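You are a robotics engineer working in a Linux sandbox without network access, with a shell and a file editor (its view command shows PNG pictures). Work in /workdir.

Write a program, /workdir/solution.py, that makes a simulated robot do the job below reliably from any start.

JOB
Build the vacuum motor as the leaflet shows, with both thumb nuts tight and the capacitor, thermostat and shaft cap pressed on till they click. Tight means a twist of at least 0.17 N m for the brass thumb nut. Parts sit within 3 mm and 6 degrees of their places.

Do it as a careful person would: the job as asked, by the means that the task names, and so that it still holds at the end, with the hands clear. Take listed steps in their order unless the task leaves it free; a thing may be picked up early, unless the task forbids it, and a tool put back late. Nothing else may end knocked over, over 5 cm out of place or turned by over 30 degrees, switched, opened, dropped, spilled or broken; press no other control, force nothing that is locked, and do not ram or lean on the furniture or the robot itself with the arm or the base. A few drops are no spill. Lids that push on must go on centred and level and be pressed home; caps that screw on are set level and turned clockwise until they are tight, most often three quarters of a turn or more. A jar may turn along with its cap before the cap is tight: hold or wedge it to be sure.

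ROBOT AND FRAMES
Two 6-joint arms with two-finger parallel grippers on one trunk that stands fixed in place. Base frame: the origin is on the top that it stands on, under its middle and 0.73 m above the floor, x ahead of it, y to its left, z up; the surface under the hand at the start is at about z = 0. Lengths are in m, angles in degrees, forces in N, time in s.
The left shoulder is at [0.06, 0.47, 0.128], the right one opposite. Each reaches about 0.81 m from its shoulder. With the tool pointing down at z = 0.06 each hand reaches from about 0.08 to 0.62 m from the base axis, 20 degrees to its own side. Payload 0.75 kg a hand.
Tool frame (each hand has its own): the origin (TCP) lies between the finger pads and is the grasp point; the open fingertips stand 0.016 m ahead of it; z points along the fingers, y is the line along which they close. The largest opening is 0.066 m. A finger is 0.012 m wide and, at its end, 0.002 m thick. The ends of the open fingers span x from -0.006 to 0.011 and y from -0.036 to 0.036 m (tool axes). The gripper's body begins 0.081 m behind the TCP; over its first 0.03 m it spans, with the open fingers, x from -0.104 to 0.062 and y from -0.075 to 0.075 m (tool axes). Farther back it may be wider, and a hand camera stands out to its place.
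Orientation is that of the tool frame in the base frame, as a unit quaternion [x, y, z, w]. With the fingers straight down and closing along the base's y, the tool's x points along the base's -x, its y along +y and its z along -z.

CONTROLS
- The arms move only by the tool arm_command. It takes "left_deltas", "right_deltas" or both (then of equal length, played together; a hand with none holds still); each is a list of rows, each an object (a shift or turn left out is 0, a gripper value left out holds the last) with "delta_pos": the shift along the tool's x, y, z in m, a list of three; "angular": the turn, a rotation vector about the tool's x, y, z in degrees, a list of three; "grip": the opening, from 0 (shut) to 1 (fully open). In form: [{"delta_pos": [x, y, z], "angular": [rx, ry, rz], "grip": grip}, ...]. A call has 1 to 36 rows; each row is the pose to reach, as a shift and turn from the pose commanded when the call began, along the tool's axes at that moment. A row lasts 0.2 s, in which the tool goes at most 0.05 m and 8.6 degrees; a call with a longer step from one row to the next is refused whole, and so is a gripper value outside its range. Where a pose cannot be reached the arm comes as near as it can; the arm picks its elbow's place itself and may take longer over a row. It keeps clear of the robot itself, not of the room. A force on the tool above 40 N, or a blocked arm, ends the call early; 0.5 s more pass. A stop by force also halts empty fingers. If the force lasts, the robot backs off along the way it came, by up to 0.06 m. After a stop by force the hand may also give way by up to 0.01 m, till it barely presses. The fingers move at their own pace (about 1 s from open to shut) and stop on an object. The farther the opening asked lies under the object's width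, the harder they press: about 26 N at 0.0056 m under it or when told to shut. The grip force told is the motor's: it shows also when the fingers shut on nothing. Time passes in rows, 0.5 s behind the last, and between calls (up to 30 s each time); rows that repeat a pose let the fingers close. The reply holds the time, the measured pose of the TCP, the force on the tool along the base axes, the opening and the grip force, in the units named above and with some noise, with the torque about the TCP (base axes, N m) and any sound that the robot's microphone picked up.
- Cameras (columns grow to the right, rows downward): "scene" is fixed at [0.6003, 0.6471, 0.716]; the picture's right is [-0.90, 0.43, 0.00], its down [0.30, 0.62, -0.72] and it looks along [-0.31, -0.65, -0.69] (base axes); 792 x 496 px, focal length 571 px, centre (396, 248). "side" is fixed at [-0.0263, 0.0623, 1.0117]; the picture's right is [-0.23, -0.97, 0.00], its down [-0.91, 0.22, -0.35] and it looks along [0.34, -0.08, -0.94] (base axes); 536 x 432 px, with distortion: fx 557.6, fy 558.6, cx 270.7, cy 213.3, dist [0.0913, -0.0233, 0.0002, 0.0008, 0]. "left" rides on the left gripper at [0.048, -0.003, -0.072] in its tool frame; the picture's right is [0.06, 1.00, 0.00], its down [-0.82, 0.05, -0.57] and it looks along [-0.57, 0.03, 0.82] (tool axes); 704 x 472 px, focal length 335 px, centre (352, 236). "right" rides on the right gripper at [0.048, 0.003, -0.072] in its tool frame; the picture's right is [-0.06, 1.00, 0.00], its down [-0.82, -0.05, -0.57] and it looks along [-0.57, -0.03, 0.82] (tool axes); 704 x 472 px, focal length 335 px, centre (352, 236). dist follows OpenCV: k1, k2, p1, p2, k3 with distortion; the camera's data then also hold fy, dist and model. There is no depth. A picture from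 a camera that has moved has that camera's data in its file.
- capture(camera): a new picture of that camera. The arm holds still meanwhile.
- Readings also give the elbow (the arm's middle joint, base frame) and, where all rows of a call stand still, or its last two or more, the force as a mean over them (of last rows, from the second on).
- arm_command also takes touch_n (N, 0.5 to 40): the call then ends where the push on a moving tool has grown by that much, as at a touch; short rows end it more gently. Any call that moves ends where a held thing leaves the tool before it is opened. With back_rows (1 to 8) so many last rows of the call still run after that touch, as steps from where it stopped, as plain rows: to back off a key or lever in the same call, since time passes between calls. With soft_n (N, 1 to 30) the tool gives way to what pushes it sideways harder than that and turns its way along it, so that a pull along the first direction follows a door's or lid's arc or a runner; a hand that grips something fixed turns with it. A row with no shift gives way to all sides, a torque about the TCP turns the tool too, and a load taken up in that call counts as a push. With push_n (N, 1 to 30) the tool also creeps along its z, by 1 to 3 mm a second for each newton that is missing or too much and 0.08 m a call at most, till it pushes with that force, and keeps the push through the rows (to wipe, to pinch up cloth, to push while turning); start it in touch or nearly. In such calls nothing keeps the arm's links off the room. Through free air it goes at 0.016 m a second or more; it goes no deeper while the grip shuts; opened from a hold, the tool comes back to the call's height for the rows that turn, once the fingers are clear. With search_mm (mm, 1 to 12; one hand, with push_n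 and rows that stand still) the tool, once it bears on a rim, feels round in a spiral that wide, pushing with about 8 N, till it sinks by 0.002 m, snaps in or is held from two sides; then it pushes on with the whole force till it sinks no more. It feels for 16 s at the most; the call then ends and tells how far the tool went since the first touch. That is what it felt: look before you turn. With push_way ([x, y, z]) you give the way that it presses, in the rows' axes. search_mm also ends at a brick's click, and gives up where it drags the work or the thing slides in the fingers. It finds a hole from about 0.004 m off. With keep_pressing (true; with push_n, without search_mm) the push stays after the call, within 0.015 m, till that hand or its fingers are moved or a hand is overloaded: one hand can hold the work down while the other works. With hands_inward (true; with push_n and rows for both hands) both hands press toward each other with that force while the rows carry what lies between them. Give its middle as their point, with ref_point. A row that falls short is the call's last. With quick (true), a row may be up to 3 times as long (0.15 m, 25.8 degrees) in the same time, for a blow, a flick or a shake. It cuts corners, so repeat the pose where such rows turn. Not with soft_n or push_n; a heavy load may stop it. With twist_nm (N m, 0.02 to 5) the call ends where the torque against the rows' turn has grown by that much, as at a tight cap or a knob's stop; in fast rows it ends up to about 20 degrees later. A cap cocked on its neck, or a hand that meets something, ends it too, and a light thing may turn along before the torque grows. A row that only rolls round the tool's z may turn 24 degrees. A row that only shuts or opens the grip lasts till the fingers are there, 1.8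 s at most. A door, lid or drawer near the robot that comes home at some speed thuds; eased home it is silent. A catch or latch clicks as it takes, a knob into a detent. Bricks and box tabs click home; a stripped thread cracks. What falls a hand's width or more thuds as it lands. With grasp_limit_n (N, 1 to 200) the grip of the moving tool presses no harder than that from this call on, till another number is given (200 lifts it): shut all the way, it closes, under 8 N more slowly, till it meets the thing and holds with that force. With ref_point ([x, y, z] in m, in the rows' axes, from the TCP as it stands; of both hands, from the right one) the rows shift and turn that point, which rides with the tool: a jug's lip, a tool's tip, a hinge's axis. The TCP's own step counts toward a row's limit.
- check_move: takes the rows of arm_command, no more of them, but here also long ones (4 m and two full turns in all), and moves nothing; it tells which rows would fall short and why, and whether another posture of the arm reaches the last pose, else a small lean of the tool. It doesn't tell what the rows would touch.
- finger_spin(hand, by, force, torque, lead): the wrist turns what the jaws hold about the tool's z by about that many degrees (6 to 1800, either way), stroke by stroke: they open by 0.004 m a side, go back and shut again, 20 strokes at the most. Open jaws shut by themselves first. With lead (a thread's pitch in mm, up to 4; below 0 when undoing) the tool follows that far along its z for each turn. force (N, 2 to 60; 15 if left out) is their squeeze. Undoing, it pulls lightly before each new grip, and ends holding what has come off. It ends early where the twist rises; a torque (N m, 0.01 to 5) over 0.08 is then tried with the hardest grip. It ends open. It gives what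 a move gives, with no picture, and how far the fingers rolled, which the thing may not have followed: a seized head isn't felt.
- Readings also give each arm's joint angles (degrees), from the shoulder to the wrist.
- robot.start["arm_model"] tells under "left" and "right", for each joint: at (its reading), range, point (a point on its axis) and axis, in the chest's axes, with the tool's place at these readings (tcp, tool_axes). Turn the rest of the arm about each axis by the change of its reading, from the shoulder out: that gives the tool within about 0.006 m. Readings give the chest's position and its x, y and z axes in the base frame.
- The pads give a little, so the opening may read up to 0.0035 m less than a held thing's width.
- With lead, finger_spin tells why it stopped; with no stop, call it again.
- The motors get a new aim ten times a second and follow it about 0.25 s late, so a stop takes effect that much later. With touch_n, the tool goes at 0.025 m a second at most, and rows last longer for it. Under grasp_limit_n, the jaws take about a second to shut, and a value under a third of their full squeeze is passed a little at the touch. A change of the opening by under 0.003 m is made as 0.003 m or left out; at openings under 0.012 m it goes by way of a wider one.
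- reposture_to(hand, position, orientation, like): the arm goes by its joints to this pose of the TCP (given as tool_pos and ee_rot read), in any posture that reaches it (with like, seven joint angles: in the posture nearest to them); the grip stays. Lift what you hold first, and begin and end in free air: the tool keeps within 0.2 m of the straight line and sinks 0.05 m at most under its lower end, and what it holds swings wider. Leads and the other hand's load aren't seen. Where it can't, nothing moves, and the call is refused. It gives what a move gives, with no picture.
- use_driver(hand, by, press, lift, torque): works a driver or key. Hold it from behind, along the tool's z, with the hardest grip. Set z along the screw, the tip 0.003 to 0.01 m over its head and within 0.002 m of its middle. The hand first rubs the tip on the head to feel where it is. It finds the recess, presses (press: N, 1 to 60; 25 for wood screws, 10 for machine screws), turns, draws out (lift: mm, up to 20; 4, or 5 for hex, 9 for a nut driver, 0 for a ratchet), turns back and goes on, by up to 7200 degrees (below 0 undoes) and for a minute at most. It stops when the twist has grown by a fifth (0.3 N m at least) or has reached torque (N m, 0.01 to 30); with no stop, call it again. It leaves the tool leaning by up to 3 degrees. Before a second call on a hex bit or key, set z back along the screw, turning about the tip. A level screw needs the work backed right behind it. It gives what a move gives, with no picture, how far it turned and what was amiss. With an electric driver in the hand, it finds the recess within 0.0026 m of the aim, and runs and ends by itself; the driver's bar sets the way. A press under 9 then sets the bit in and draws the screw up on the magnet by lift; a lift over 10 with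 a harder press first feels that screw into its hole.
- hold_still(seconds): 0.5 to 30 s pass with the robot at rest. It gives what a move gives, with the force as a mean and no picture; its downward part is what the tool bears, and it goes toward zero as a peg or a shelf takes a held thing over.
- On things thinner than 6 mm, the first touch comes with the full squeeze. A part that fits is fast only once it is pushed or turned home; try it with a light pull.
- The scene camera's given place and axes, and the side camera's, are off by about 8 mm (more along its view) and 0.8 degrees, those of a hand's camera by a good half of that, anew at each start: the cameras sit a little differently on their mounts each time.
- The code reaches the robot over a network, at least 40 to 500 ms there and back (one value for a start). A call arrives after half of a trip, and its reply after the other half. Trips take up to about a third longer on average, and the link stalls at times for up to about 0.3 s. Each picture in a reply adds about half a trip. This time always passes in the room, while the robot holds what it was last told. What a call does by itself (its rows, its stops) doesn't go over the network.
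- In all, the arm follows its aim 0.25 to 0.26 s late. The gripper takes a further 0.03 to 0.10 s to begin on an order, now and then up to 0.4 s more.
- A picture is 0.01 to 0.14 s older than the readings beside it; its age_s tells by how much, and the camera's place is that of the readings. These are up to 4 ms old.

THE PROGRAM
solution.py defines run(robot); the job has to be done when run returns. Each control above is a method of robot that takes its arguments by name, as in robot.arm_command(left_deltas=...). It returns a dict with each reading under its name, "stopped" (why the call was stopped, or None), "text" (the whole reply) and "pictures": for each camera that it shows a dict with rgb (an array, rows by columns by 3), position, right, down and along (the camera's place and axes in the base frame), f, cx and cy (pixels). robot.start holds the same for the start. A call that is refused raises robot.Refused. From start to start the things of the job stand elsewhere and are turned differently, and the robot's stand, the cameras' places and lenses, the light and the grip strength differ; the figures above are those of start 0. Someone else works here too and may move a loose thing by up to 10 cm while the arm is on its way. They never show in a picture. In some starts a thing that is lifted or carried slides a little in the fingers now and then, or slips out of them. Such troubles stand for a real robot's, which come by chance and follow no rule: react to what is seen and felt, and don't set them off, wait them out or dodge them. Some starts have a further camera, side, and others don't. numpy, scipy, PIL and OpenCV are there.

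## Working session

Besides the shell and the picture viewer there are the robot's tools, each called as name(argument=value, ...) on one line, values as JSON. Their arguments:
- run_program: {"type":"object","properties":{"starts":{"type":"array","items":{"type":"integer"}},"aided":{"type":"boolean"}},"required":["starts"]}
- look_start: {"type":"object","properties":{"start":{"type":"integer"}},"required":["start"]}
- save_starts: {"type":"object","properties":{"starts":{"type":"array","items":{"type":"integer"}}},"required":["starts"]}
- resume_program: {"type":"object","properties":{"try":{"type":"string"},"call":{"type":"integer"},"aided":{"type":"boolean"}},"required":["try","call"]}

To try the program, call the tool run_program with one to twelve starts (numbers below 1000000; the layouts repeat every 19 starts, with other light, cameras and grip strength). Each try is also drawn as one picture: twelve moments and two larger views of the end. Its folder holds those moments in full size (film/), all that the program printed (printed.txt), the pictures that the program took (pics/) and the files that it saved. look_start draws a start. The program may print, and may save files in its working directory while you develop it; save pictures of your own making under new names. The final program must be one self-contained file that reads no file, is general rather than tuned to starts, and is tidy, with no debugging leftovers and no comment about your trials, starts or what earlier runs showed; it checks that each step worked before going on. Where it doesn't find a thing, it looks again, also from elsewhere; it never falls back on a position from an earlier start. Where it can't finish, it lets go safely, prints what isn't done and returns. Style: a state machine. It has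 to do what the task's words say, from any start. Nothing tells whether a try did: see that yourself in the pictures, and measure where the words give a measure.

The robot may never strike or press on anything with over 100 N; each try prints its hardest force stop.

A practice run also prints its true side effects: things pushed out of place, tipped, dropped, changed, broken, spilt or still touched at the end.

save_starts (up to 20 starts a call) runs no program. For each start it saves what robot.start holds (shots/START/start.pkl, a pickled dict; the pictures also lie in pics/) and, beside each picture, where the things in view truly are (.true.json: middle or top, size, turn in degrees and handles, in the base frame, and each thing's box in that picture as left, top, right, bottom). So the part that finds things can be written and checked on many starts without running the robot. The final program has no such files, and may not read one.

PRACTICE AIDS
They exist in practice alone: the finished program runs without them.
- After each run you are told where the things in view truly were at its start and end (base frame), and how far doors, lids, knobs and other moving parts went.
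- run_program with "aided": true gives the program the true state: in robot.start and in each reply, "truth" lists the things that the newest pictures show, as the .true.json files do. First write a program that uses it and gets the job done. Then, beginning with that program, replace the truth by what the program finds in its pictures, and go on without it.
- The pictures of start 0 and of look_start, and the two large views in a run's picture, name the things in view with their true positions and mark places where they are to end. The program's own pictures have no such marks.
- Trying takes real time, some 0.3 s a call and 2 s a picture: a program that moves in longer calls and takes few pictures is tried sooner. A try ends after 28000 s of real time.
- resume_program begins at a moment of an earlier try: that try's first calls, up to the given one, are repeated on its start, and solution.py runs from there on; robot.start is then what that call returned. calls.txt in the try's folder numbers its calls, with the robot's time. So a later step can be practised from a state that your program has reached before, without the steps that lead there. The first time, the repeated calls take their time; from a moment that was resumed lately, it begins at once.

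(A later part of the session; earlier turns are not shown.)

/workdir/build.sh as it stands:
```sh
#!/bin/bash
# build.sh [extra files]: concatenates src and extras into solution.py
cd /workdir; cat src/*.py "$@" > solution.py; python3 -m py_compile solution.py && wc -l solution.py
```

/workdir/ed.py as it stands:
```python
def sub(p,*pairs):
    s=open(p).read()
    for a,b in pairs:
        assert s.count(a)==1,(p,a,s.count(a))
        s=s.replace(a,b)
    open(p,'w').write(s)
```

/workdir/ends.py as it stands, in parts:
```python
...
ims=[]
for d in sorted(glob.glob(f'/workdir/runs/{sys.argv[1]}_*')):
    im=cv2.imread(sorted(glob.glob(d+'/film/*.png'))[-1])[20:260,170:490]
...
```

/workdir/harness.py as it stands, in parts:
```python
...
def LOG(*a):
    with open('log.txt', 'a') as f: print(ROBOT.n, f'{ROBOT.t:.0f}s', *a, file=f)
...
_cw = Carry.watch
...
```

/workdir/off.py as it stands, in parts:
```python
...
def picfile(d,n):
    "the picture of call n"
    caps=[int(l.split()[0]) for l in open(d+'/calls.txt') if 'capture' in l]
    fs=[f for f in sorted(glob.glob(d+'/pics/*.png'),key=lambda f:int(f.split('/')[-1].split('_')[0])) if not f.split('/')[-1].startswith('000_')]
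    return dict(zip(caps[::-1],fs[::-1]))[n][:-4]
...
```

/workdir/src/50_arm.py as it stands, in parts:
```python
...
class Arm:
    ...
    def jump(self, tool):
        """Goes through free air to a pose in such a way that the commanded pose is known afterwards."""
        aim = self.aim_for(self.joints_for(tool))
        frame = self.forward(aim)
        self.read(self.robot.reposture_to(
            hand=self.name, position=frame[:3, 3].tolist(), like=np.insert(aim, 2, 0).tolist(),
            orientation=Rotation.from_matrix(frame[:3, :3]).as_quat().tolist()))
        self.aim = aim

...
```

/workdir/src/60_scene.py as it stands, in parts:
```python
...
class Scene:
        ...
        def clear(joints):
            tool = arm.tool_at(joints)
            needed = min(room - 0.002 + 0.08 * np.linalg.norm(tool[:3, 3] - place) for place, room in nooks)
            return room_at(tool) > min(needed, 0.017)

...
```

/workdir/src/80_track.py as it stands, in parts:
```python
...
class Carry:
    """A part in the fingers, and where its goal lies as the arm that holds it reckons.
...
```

View /workdir/v/a.png

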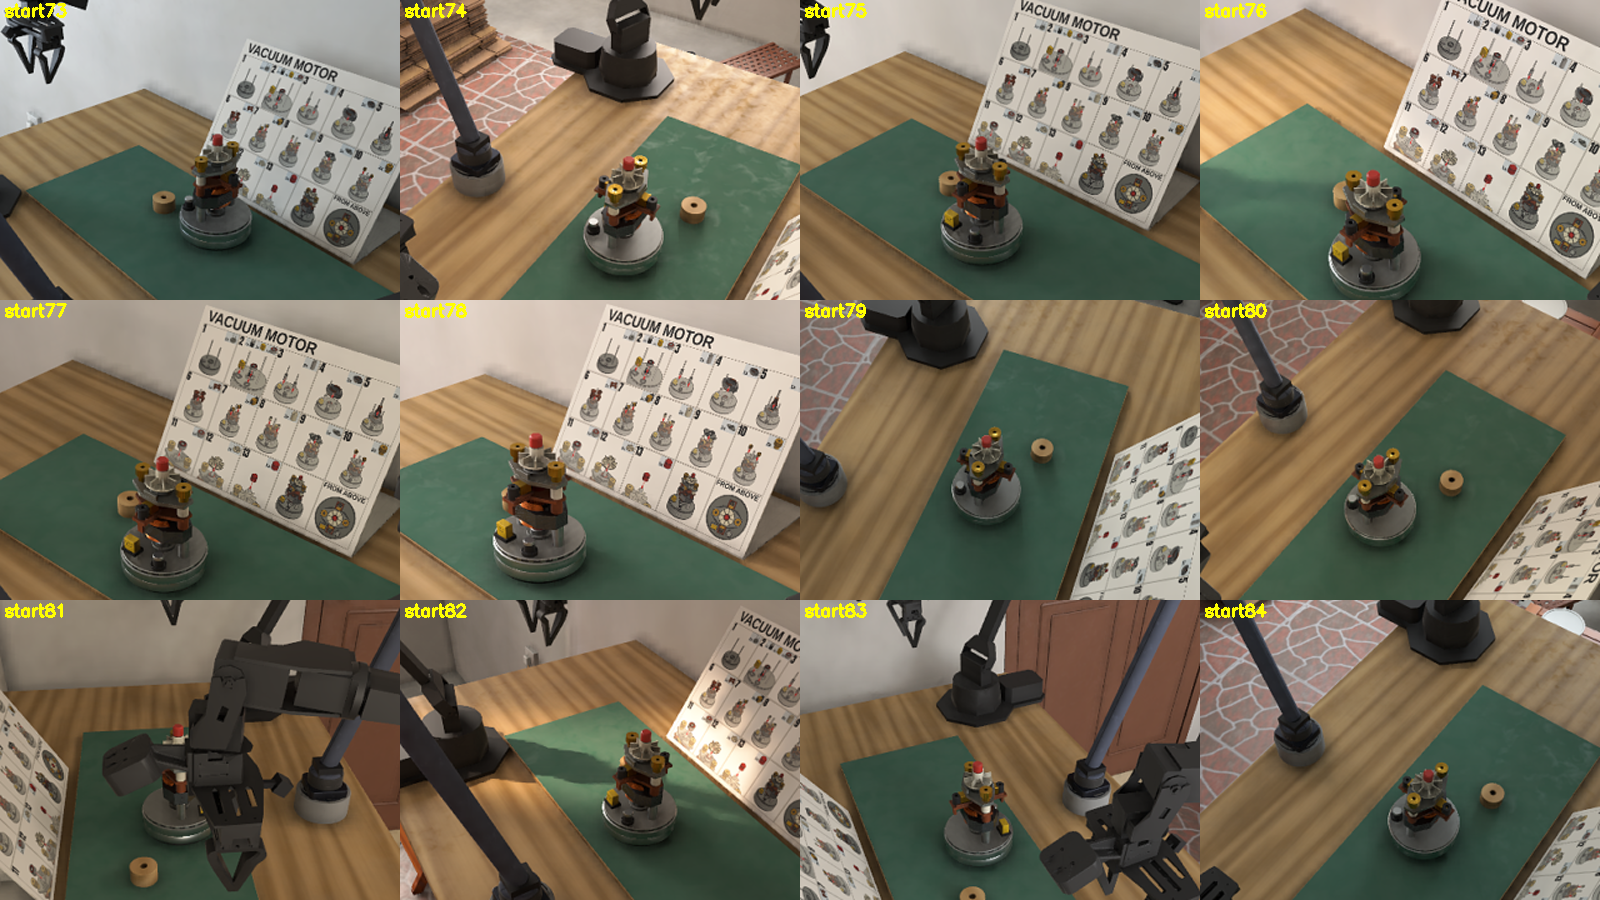

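```bash
cd /workdir && cat > rec.py <<'EOF'
"pictures before each recovery of a clean run: rec.py RUN first last"
import cv2,glob,numpy as np,sys
from off import picfile
rows=[]
for d in sorted(glob.glob(f'/workdir/runs/{sys.argv[1]}_*')):
    L=[l.split() for l in open(d+'/calls.txt')]
    rep=[int(l[0]) for l in L if l[3]=='reposture_to'][2::2]
    caps=[int(l[0]) for l in L if l[3]=='capture']
    for r in rep: rows.append((d,r,[c for c in caps if c<r][-4:]))
print(len(rows))
out=[]
for d,r,cs in rows[int(sys.argv[2]):int(sys.argv[3])]:
    ims=[]
    for c in cs:
        f=picfile(d,c);im=cv2.resize(cv2.imread(f+'.png'),(440,295),interpolation=cv2.INTER_AREA)
        cv2.putText(im,f"{d.split('_')[-1]} rec@{r} call {c} {f.split('_')[-1]}",(4,16),0,.55,(0,255,255),2);ims.append(im)
    out.append(np.hstack(ims))
cv2.imwrite(sys.argv[4],np.vstack(out))
EOF
python3 rec.py 047 0 4 v/a.png; python3 rec.py 047 4 8 v/b.png; python3 rec.py 047 8 12 v/c.png; python3 rec.py 047 12 16 v/d.png
```

```text
16
16
16
16
```

View /workdir/v/a.png

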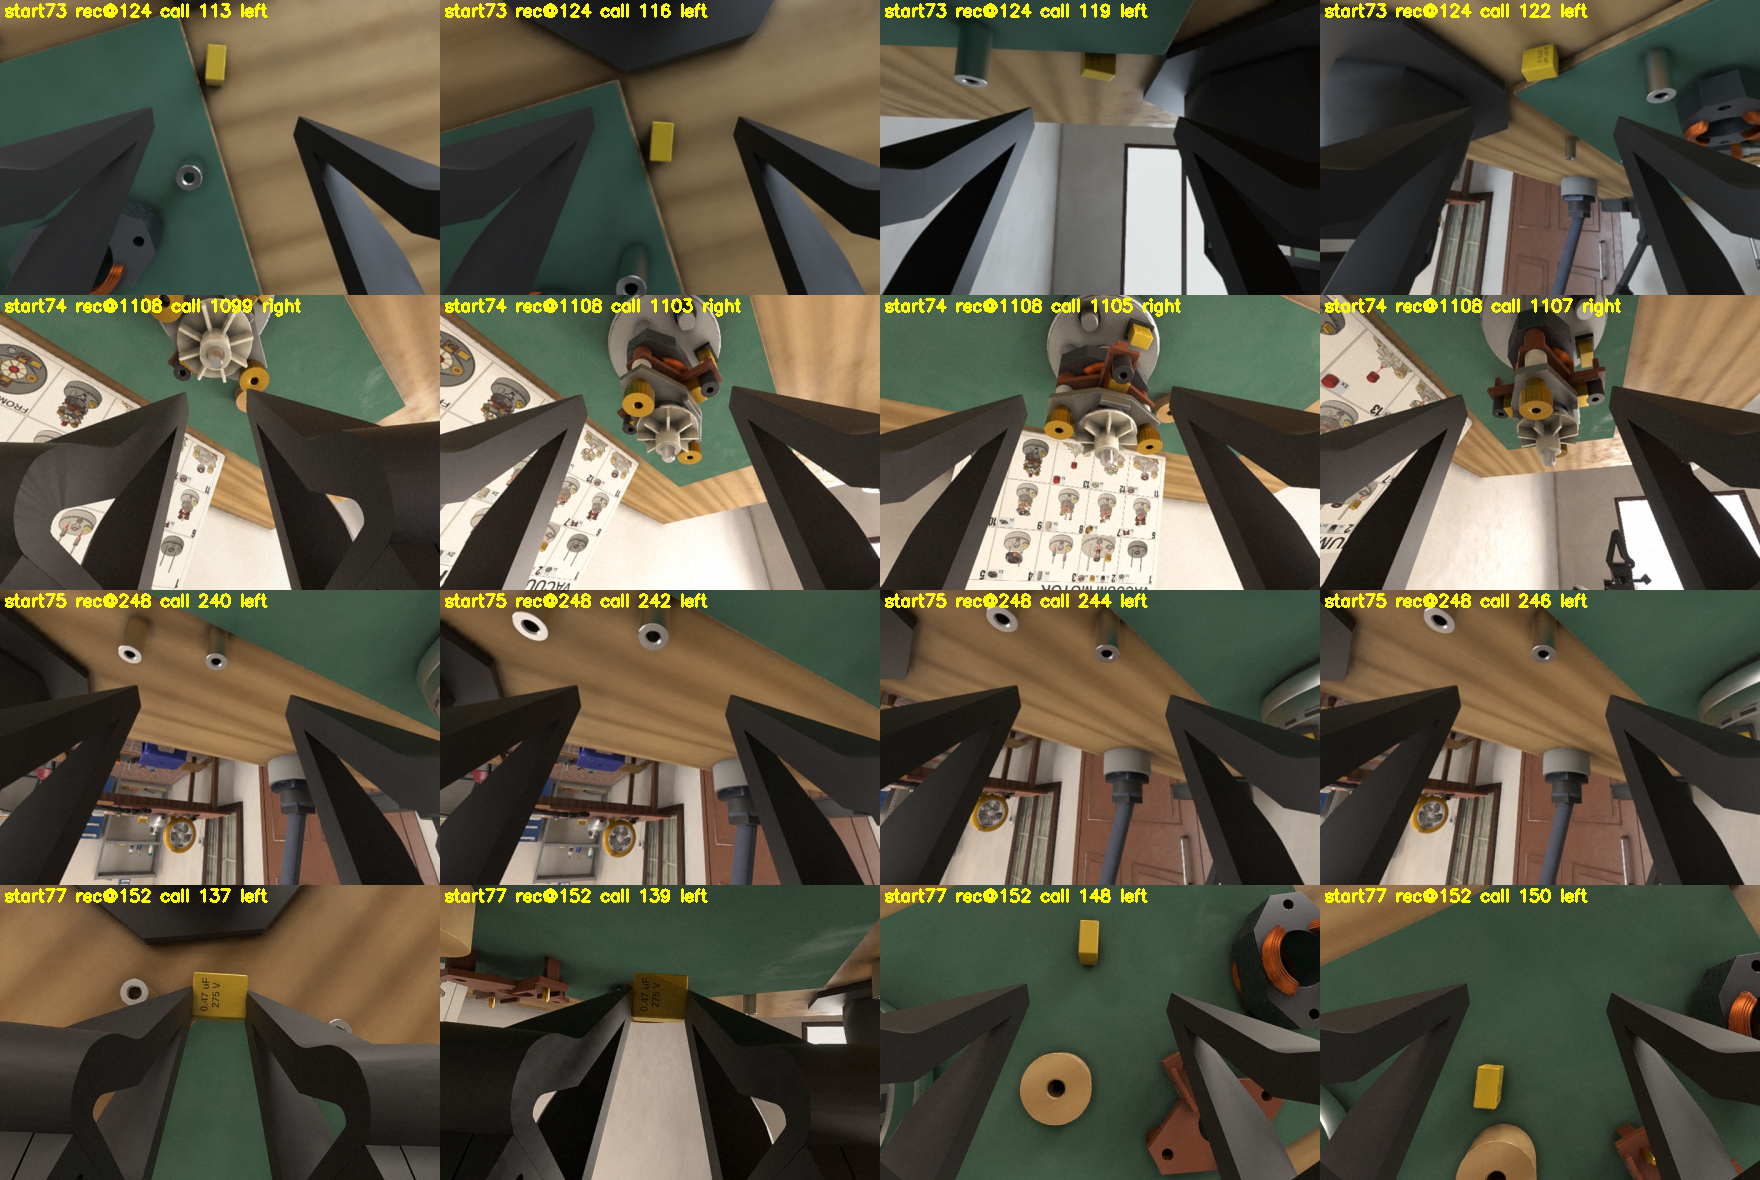

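View /workdir/v/b.png

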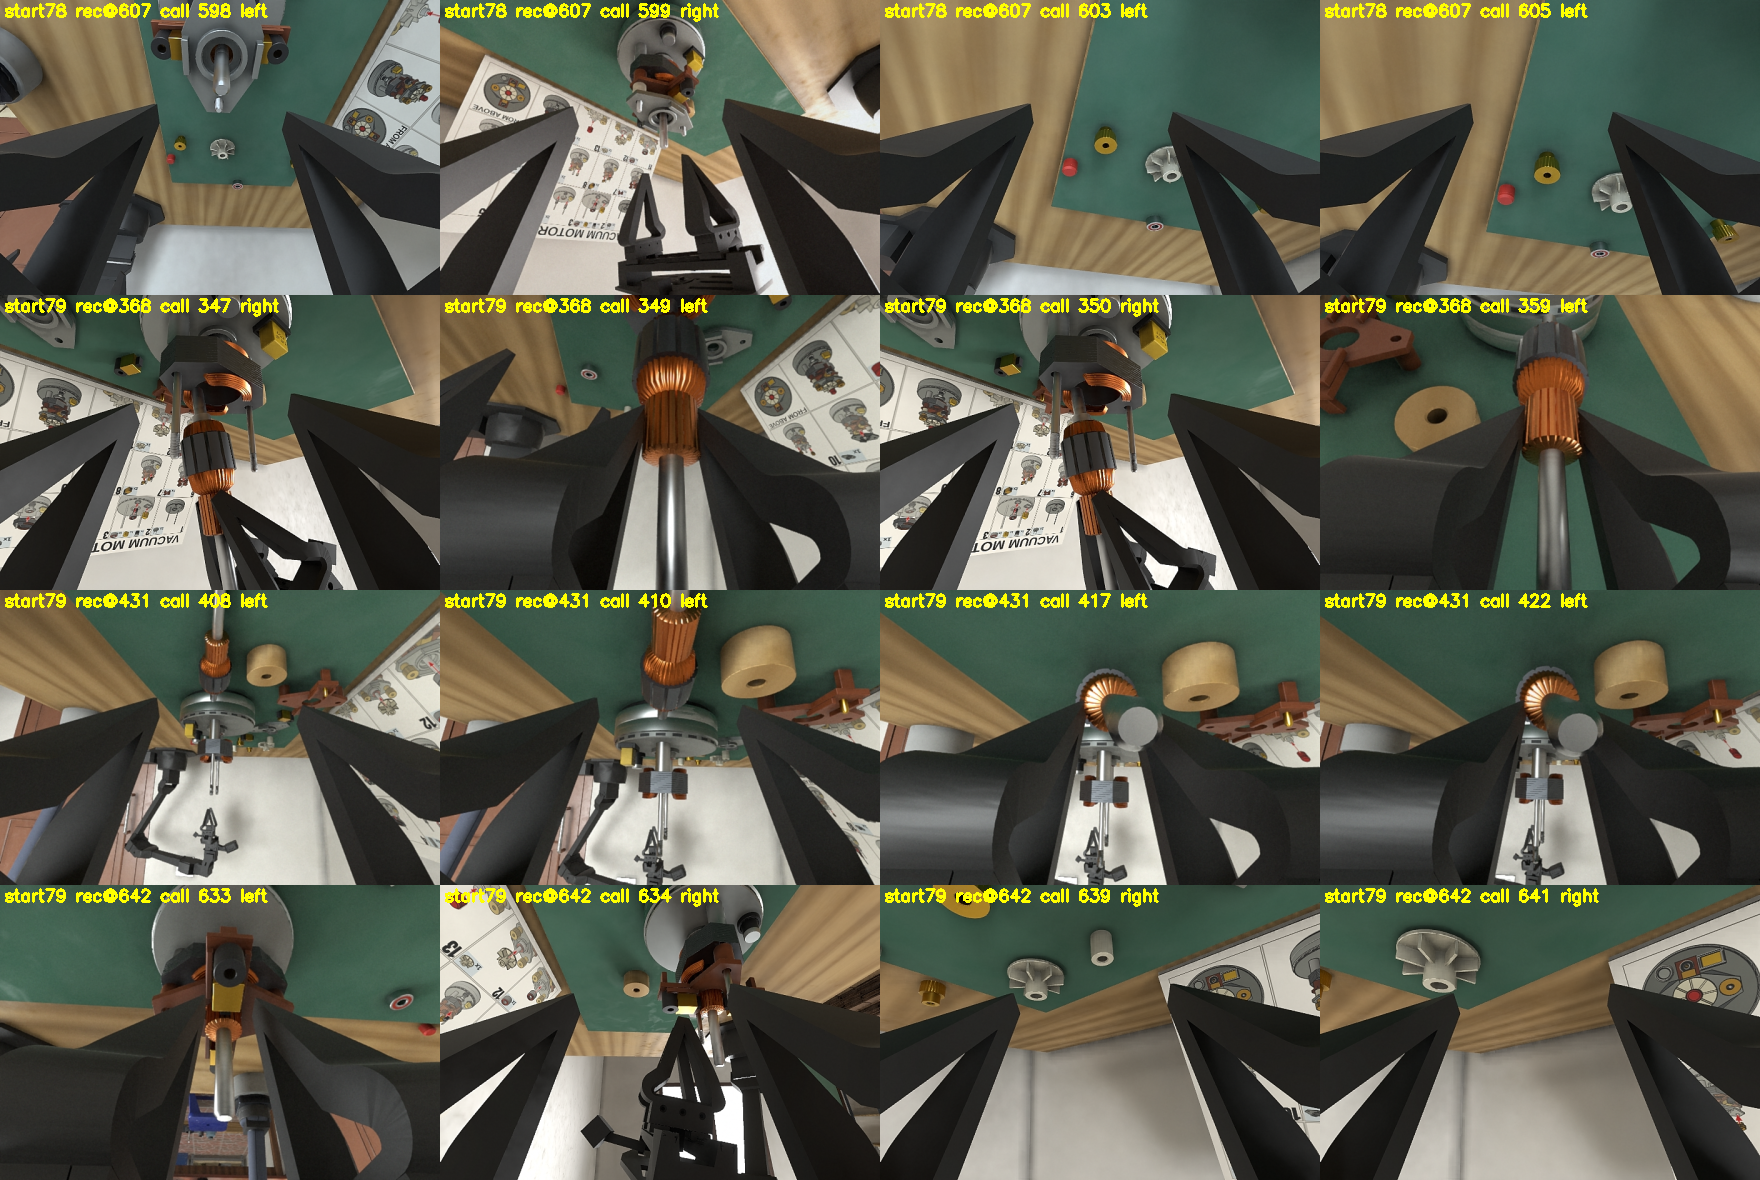

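View /workdir/v/c.png

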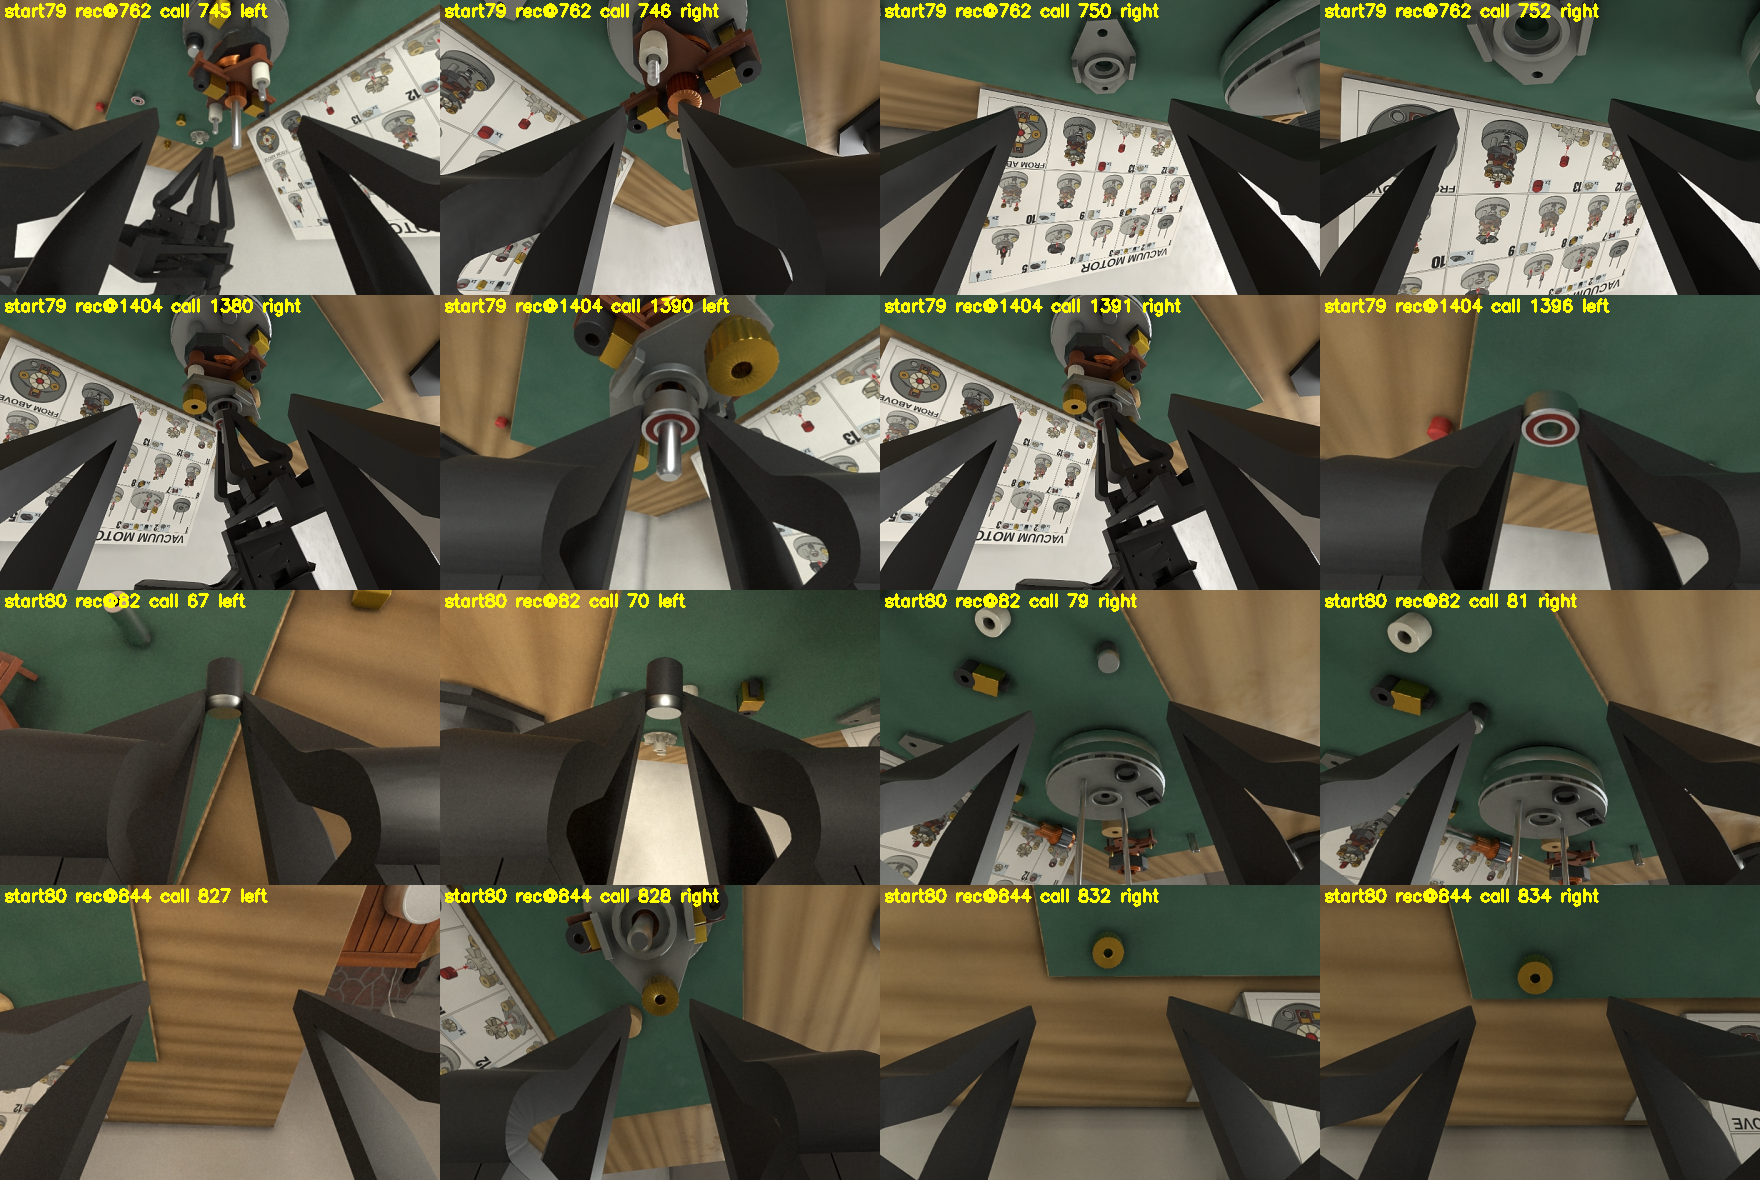

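View /workdir/v/d.png

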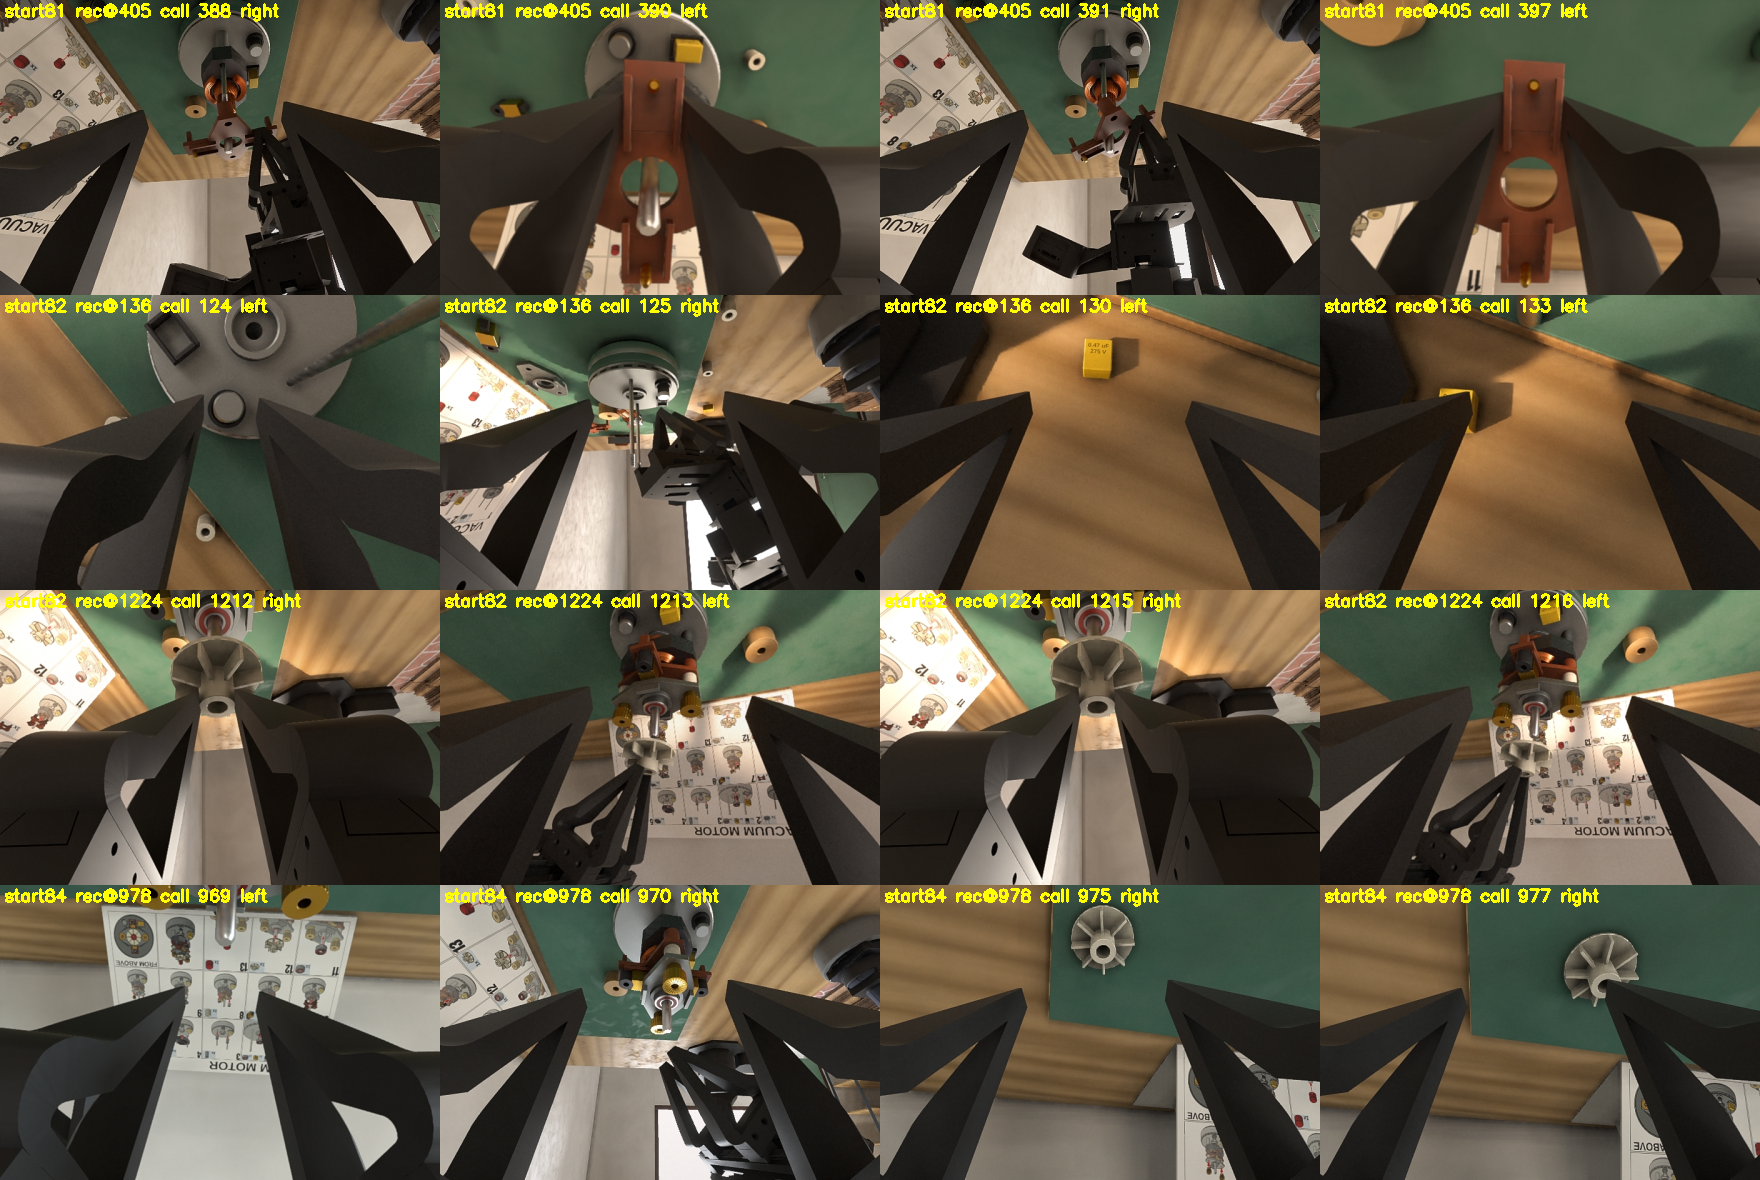

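```bash
cd /workdir && cat exp.py; sed -n 90,140p harness.py; cat resume.txt; cat sm.sh lg.sh; df -h /workdir | tail -1; du -sh runs
```

```text
def PREP(job): pass
    out = _glide(a, goal, **o); g = gap(goal @ shift(*TIP), a.tool @ shift(*TIP))
    LOG('   glide', a.name[0], 'miss', mm(g[:3]), np.degrees(g[3:]).round(1), state_of(a)); return out
def press(a, goal, force, **o):
    out = _press(a, goal, force, **o); LOG('   press', force, state_of(a)); return out
def watch(job):
    out = _watch(job); c = job.carry; LOG('  WATCH', show_pose(c.offset), 'play', show_pose(c.play), 'held', show_pose(c.grasp.frame @ c.held)); return out
_send = Arm.send
def send(a, aims, grip=None):
    q0, a0, sag = a.joints.copy(), a.aim.copy(), a.lag.copy(); out = _send(a, aims, grip); r = a.reply
    with open('sends.pkl', 'ab') as f: pickle.dump((ROBOT.n, a.name, q0, a0, np.array(aims), a.joints.copy(), sag, r[a.name + '_contact_force'], r[a.name + '_moment'], ROBOT.t, out), f)
    return out
Arm.send = send
TW = []
_grip = Arm.grip
def grip(a, o):
    b = a.tool; _grip(a, o)
    if o == 0 and JOB.move: LOG('   gripped miss', mm(gap(JOB.move.start @ JOB.move.grasp.frame @ shift(*TIP), a.tool @ shift(*TIP))[:3]), f'w{a.width*1e3:.1f}')
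Arm.grip = grip
_shove, _shows, _check, _pot = Arm.shove, Scene.shows, Carry.check, print_on_top
_wring = Arm.wring
def wring(a, roll):
    out = _wring(a, roll); TW.append(f'{out*100:.0f}'); return out
Arm.wring = wring
def shove(a, goal): _shove(a, goal); LOG('   shove', state_of(a))
_fit = fit; _last = [None]
def fit(*a, **o): _last[0] = (_fit(*a, **o), a); return _last[0][0]
def shows(sc, picture, shape, seat):
    out = _shows(sc, picture, shape, seat); f, a = _last[0]
    if len(a[1]) == 1:
        _drawn[1].append((a[1], f.frame, a[4])); draw(picture, _drawn[1], f'{ROBOT.n:04d}_{picture.arm.name}')
        LOG(f'  SHOWS {picture.arm.name[0]} {out} {f.score:.2f} shown {f.shown:.2f}', show_pose(inverse(a[2] @ shift(*shape.centre)) @ f.frame @ shift(*shape.centre)))
    else: LOG(f'  SHOWS {picture.arm.name[0]} no motor {f.score:.2f} shown {f.shown:.2f}')
    return out
def check(c, picture):
    before = c.held; _check(c, picture); LOG('  CHECK held', show_pose(c.grasp.frame @ c.held), f'w{c.arm.width*1e3:.1f}', 'SLID' if np.linalg.norm(gap(before @ shift(*c.kind.shape.centre), c.held @ shift(*c.kind.shape.centre))[:3]) > 0.0025 else '')
Arm.shove, Scene.shows, Carry.check = shove, shows, check
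_cw = Carry.watch
def cwatch(c, picture):
    before, d0 = c.spot, c.__dict__; out = _cw(c, picture)
    if c.__dict__ is not d0: LOG('  WIDE', picture.arm.name, show_pose(inverse(before) @ c.spot))
    return out
Carry.watch = cwatch
Arm.glide, Arm.press, Job.watch = glide, press, watch
def STOP(job, name): return False
def PREP(job): pass
LIMIT = [time.time() + 130 * 60, 0]
def run(robot):
    global ROBOT, JOB
    src = open('/workdir/src/90_job.py').read().split('--- states', 1)[1]
    names = set(re.findall(r'def (\w+)\(self\):', src)) & (set(re.findall(r'self\.(\w+)\b(?!\()', open('/workdir/src/90_job.py').read())) | {'survey'})
    for name in names: wrap_state(name)
042_start24 771
#!/bin/bash
# sm.sh rundir: one line a step: moves, pecks, times
python3 - "$@" <<'P'
import sys,re,glob
for r in sys.argv[1:]:
  for d in sorted(glob.glob(f'/workdir/runs/{r}*')):
    print('==',d.split('/')[-1]);cur=[];t0=0;n0=0;pecks=0
    for l in open(d+'/log.txt'):
        w=l.split()
        if len(w)<3 or not w[0].isdigit(): print(l.rstrip()[:150]);continue
        n,t=int(w[0]),int(w[1][:-1])
        if w[2]=='move': cur.append(f"{w[3][0]}{w[5]}"+('*' if 'goal' in l else ''))
        elif w[2]=='seen' and ' n0 ' not in l: cur.append('v')
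        elif w[2]=='INSERT': cur.append('I');
        elif w[2]=='LOWER': cur.append('L')
        elif w[2]=='WATCH': cur.append('w')
        elif w[2]=='WIDE': cur.append('W')
        elif w[2]=='TIGHTEN': cur.append('T')
        elif w[2]=='shove': cur.append('s')
        elif w[2]=='press': cur.append('p'+w[3])
        elif w[2]=='CENTRE': cur.append('C')
        elif w[2]=='CHECK' and 'SLID' in l: cur.append('slid')
        elif w[2]=='SHOWS': cur.append('+' if 'True' in l else '-')
        elif w[2]=='TROUBLE': cur.append(f"[{n}!{' '.join(w[3:])[-26:]}]")
        elif w[2]=='!' and 'snap' not in l: cur.append(f"[{n} {' '.join(w[4:])[:60]}]")
        elif w[2] in('TICK_OFF','REPORT'):
            s=' '.join(cur).replace('I w w','I');s=re.sub(r'(?<=[swL]) (?=[swL]\b)','',s)
            print(f"{n0}-{n} {t-t0}s {' '.join(w[3:-3])[:9]}: {s}");cur=[];t0=t;n0=n
    if cur: print(n0,'-',n,' '.join(cur))
P
#!/bin/bash
# lg.sh run [from] [to] [pattern to exclude]: compact log; glides only while near the motor
grep -v "${4:- fit }" $(ls -d /workdir/runs/$1*|head -1)/log.txt | awk -v a=${2:-0} -v b=${3:-99999} '($1+0>=a && $1+0<=b) || $1+0==0' | grep -v 'glide . miss[^o]*$\|PLAN\|APPROACH\|GRASP\|CHOOSE\|SCREW\|TICK\|INSPECT\|LOWER\|RELEASE' | sed 's/  */ /g;s/\[ /[/g;s/ \]/]/g;s/glide . miss.* off /off /;s/ play \[0. 0. 0.\] \[0. 0. 0.\]//;s/ M\[[^]]*\]//' | cut -c1-${W:-170}
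/dev/vda        252G   16G   66G  20% /
15G	runs
```

```bash
cd /workdir && python3 - <<'EOF'
from ed import sub
sub('harness.py',('''    before, d0 = c.spot, c.__dict__; out = _cw(c, picture)
    if c.__dict__ is not d0: LOG(''','''    before = c.spot; _adopted.clear(); out = _cw(c, picture)
    if _adopted: LOG('''),
('_cw = Carry.watch\n','''_cw = Carry.watch; _adopted = []; _adopt = Carry.adopt
def adopt(c, g): _adopted.append(1); _adopt(c, g)
Carry.adopt = adopt
'''))
EOF
sed -n '/^def run(robot)/,$p' harness.py; ./build.sh harness.py exp.py
```

```text
def run(robot):
    global ROBOT, JOB
    src = open('/workdir/src/90_job.py').read().split('--- states', 1)[1]
    names = set(re.findall(r'def (\w+)\(self\):', src)) & (set(re.findall(r'self\.(\w+)\b(?!\()', open('/workdir/src/90_job.py').read())) | {'survey'})
    for name in names: wrap_state(name)
    try:
        if robot.start['t'] > 0.5:
            d, n = open('/workdir/resume.txt').read().split(); ROBOT = Proxy(robot, int(n))
            job, state = unsnap(f'/workdir/runs/{d}/snap/{n}.pkl', ROBOT)
        else:
            ROBOT = Proxy(robot); job, state = Job(ROBOT), 'survey'
        for a in job.arms: vars(a).setdefault('lag', np.zeros(6)); vars(a).setdefault('burden', 0); vars(a).setdefault('skew', np.zeros(6)); vars(a).setdefault('told', a.forward(a.joints))
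        for k, v in dict(twists=[], doubts=[], snug=False, tight=False, tugs=0).items(): vars(job).setdefault(k, v)
        JOB = job; PREP(job)
        job.run(getattr(job, state))
    except KeyboardInterrupt: pass
    except Exception: LOG(traceback.format_exc()); print(traceback.format_exc()[-400:])
    print('calls', ROBOT.n, 't', ROBOT.t)
2696 solution.py
```

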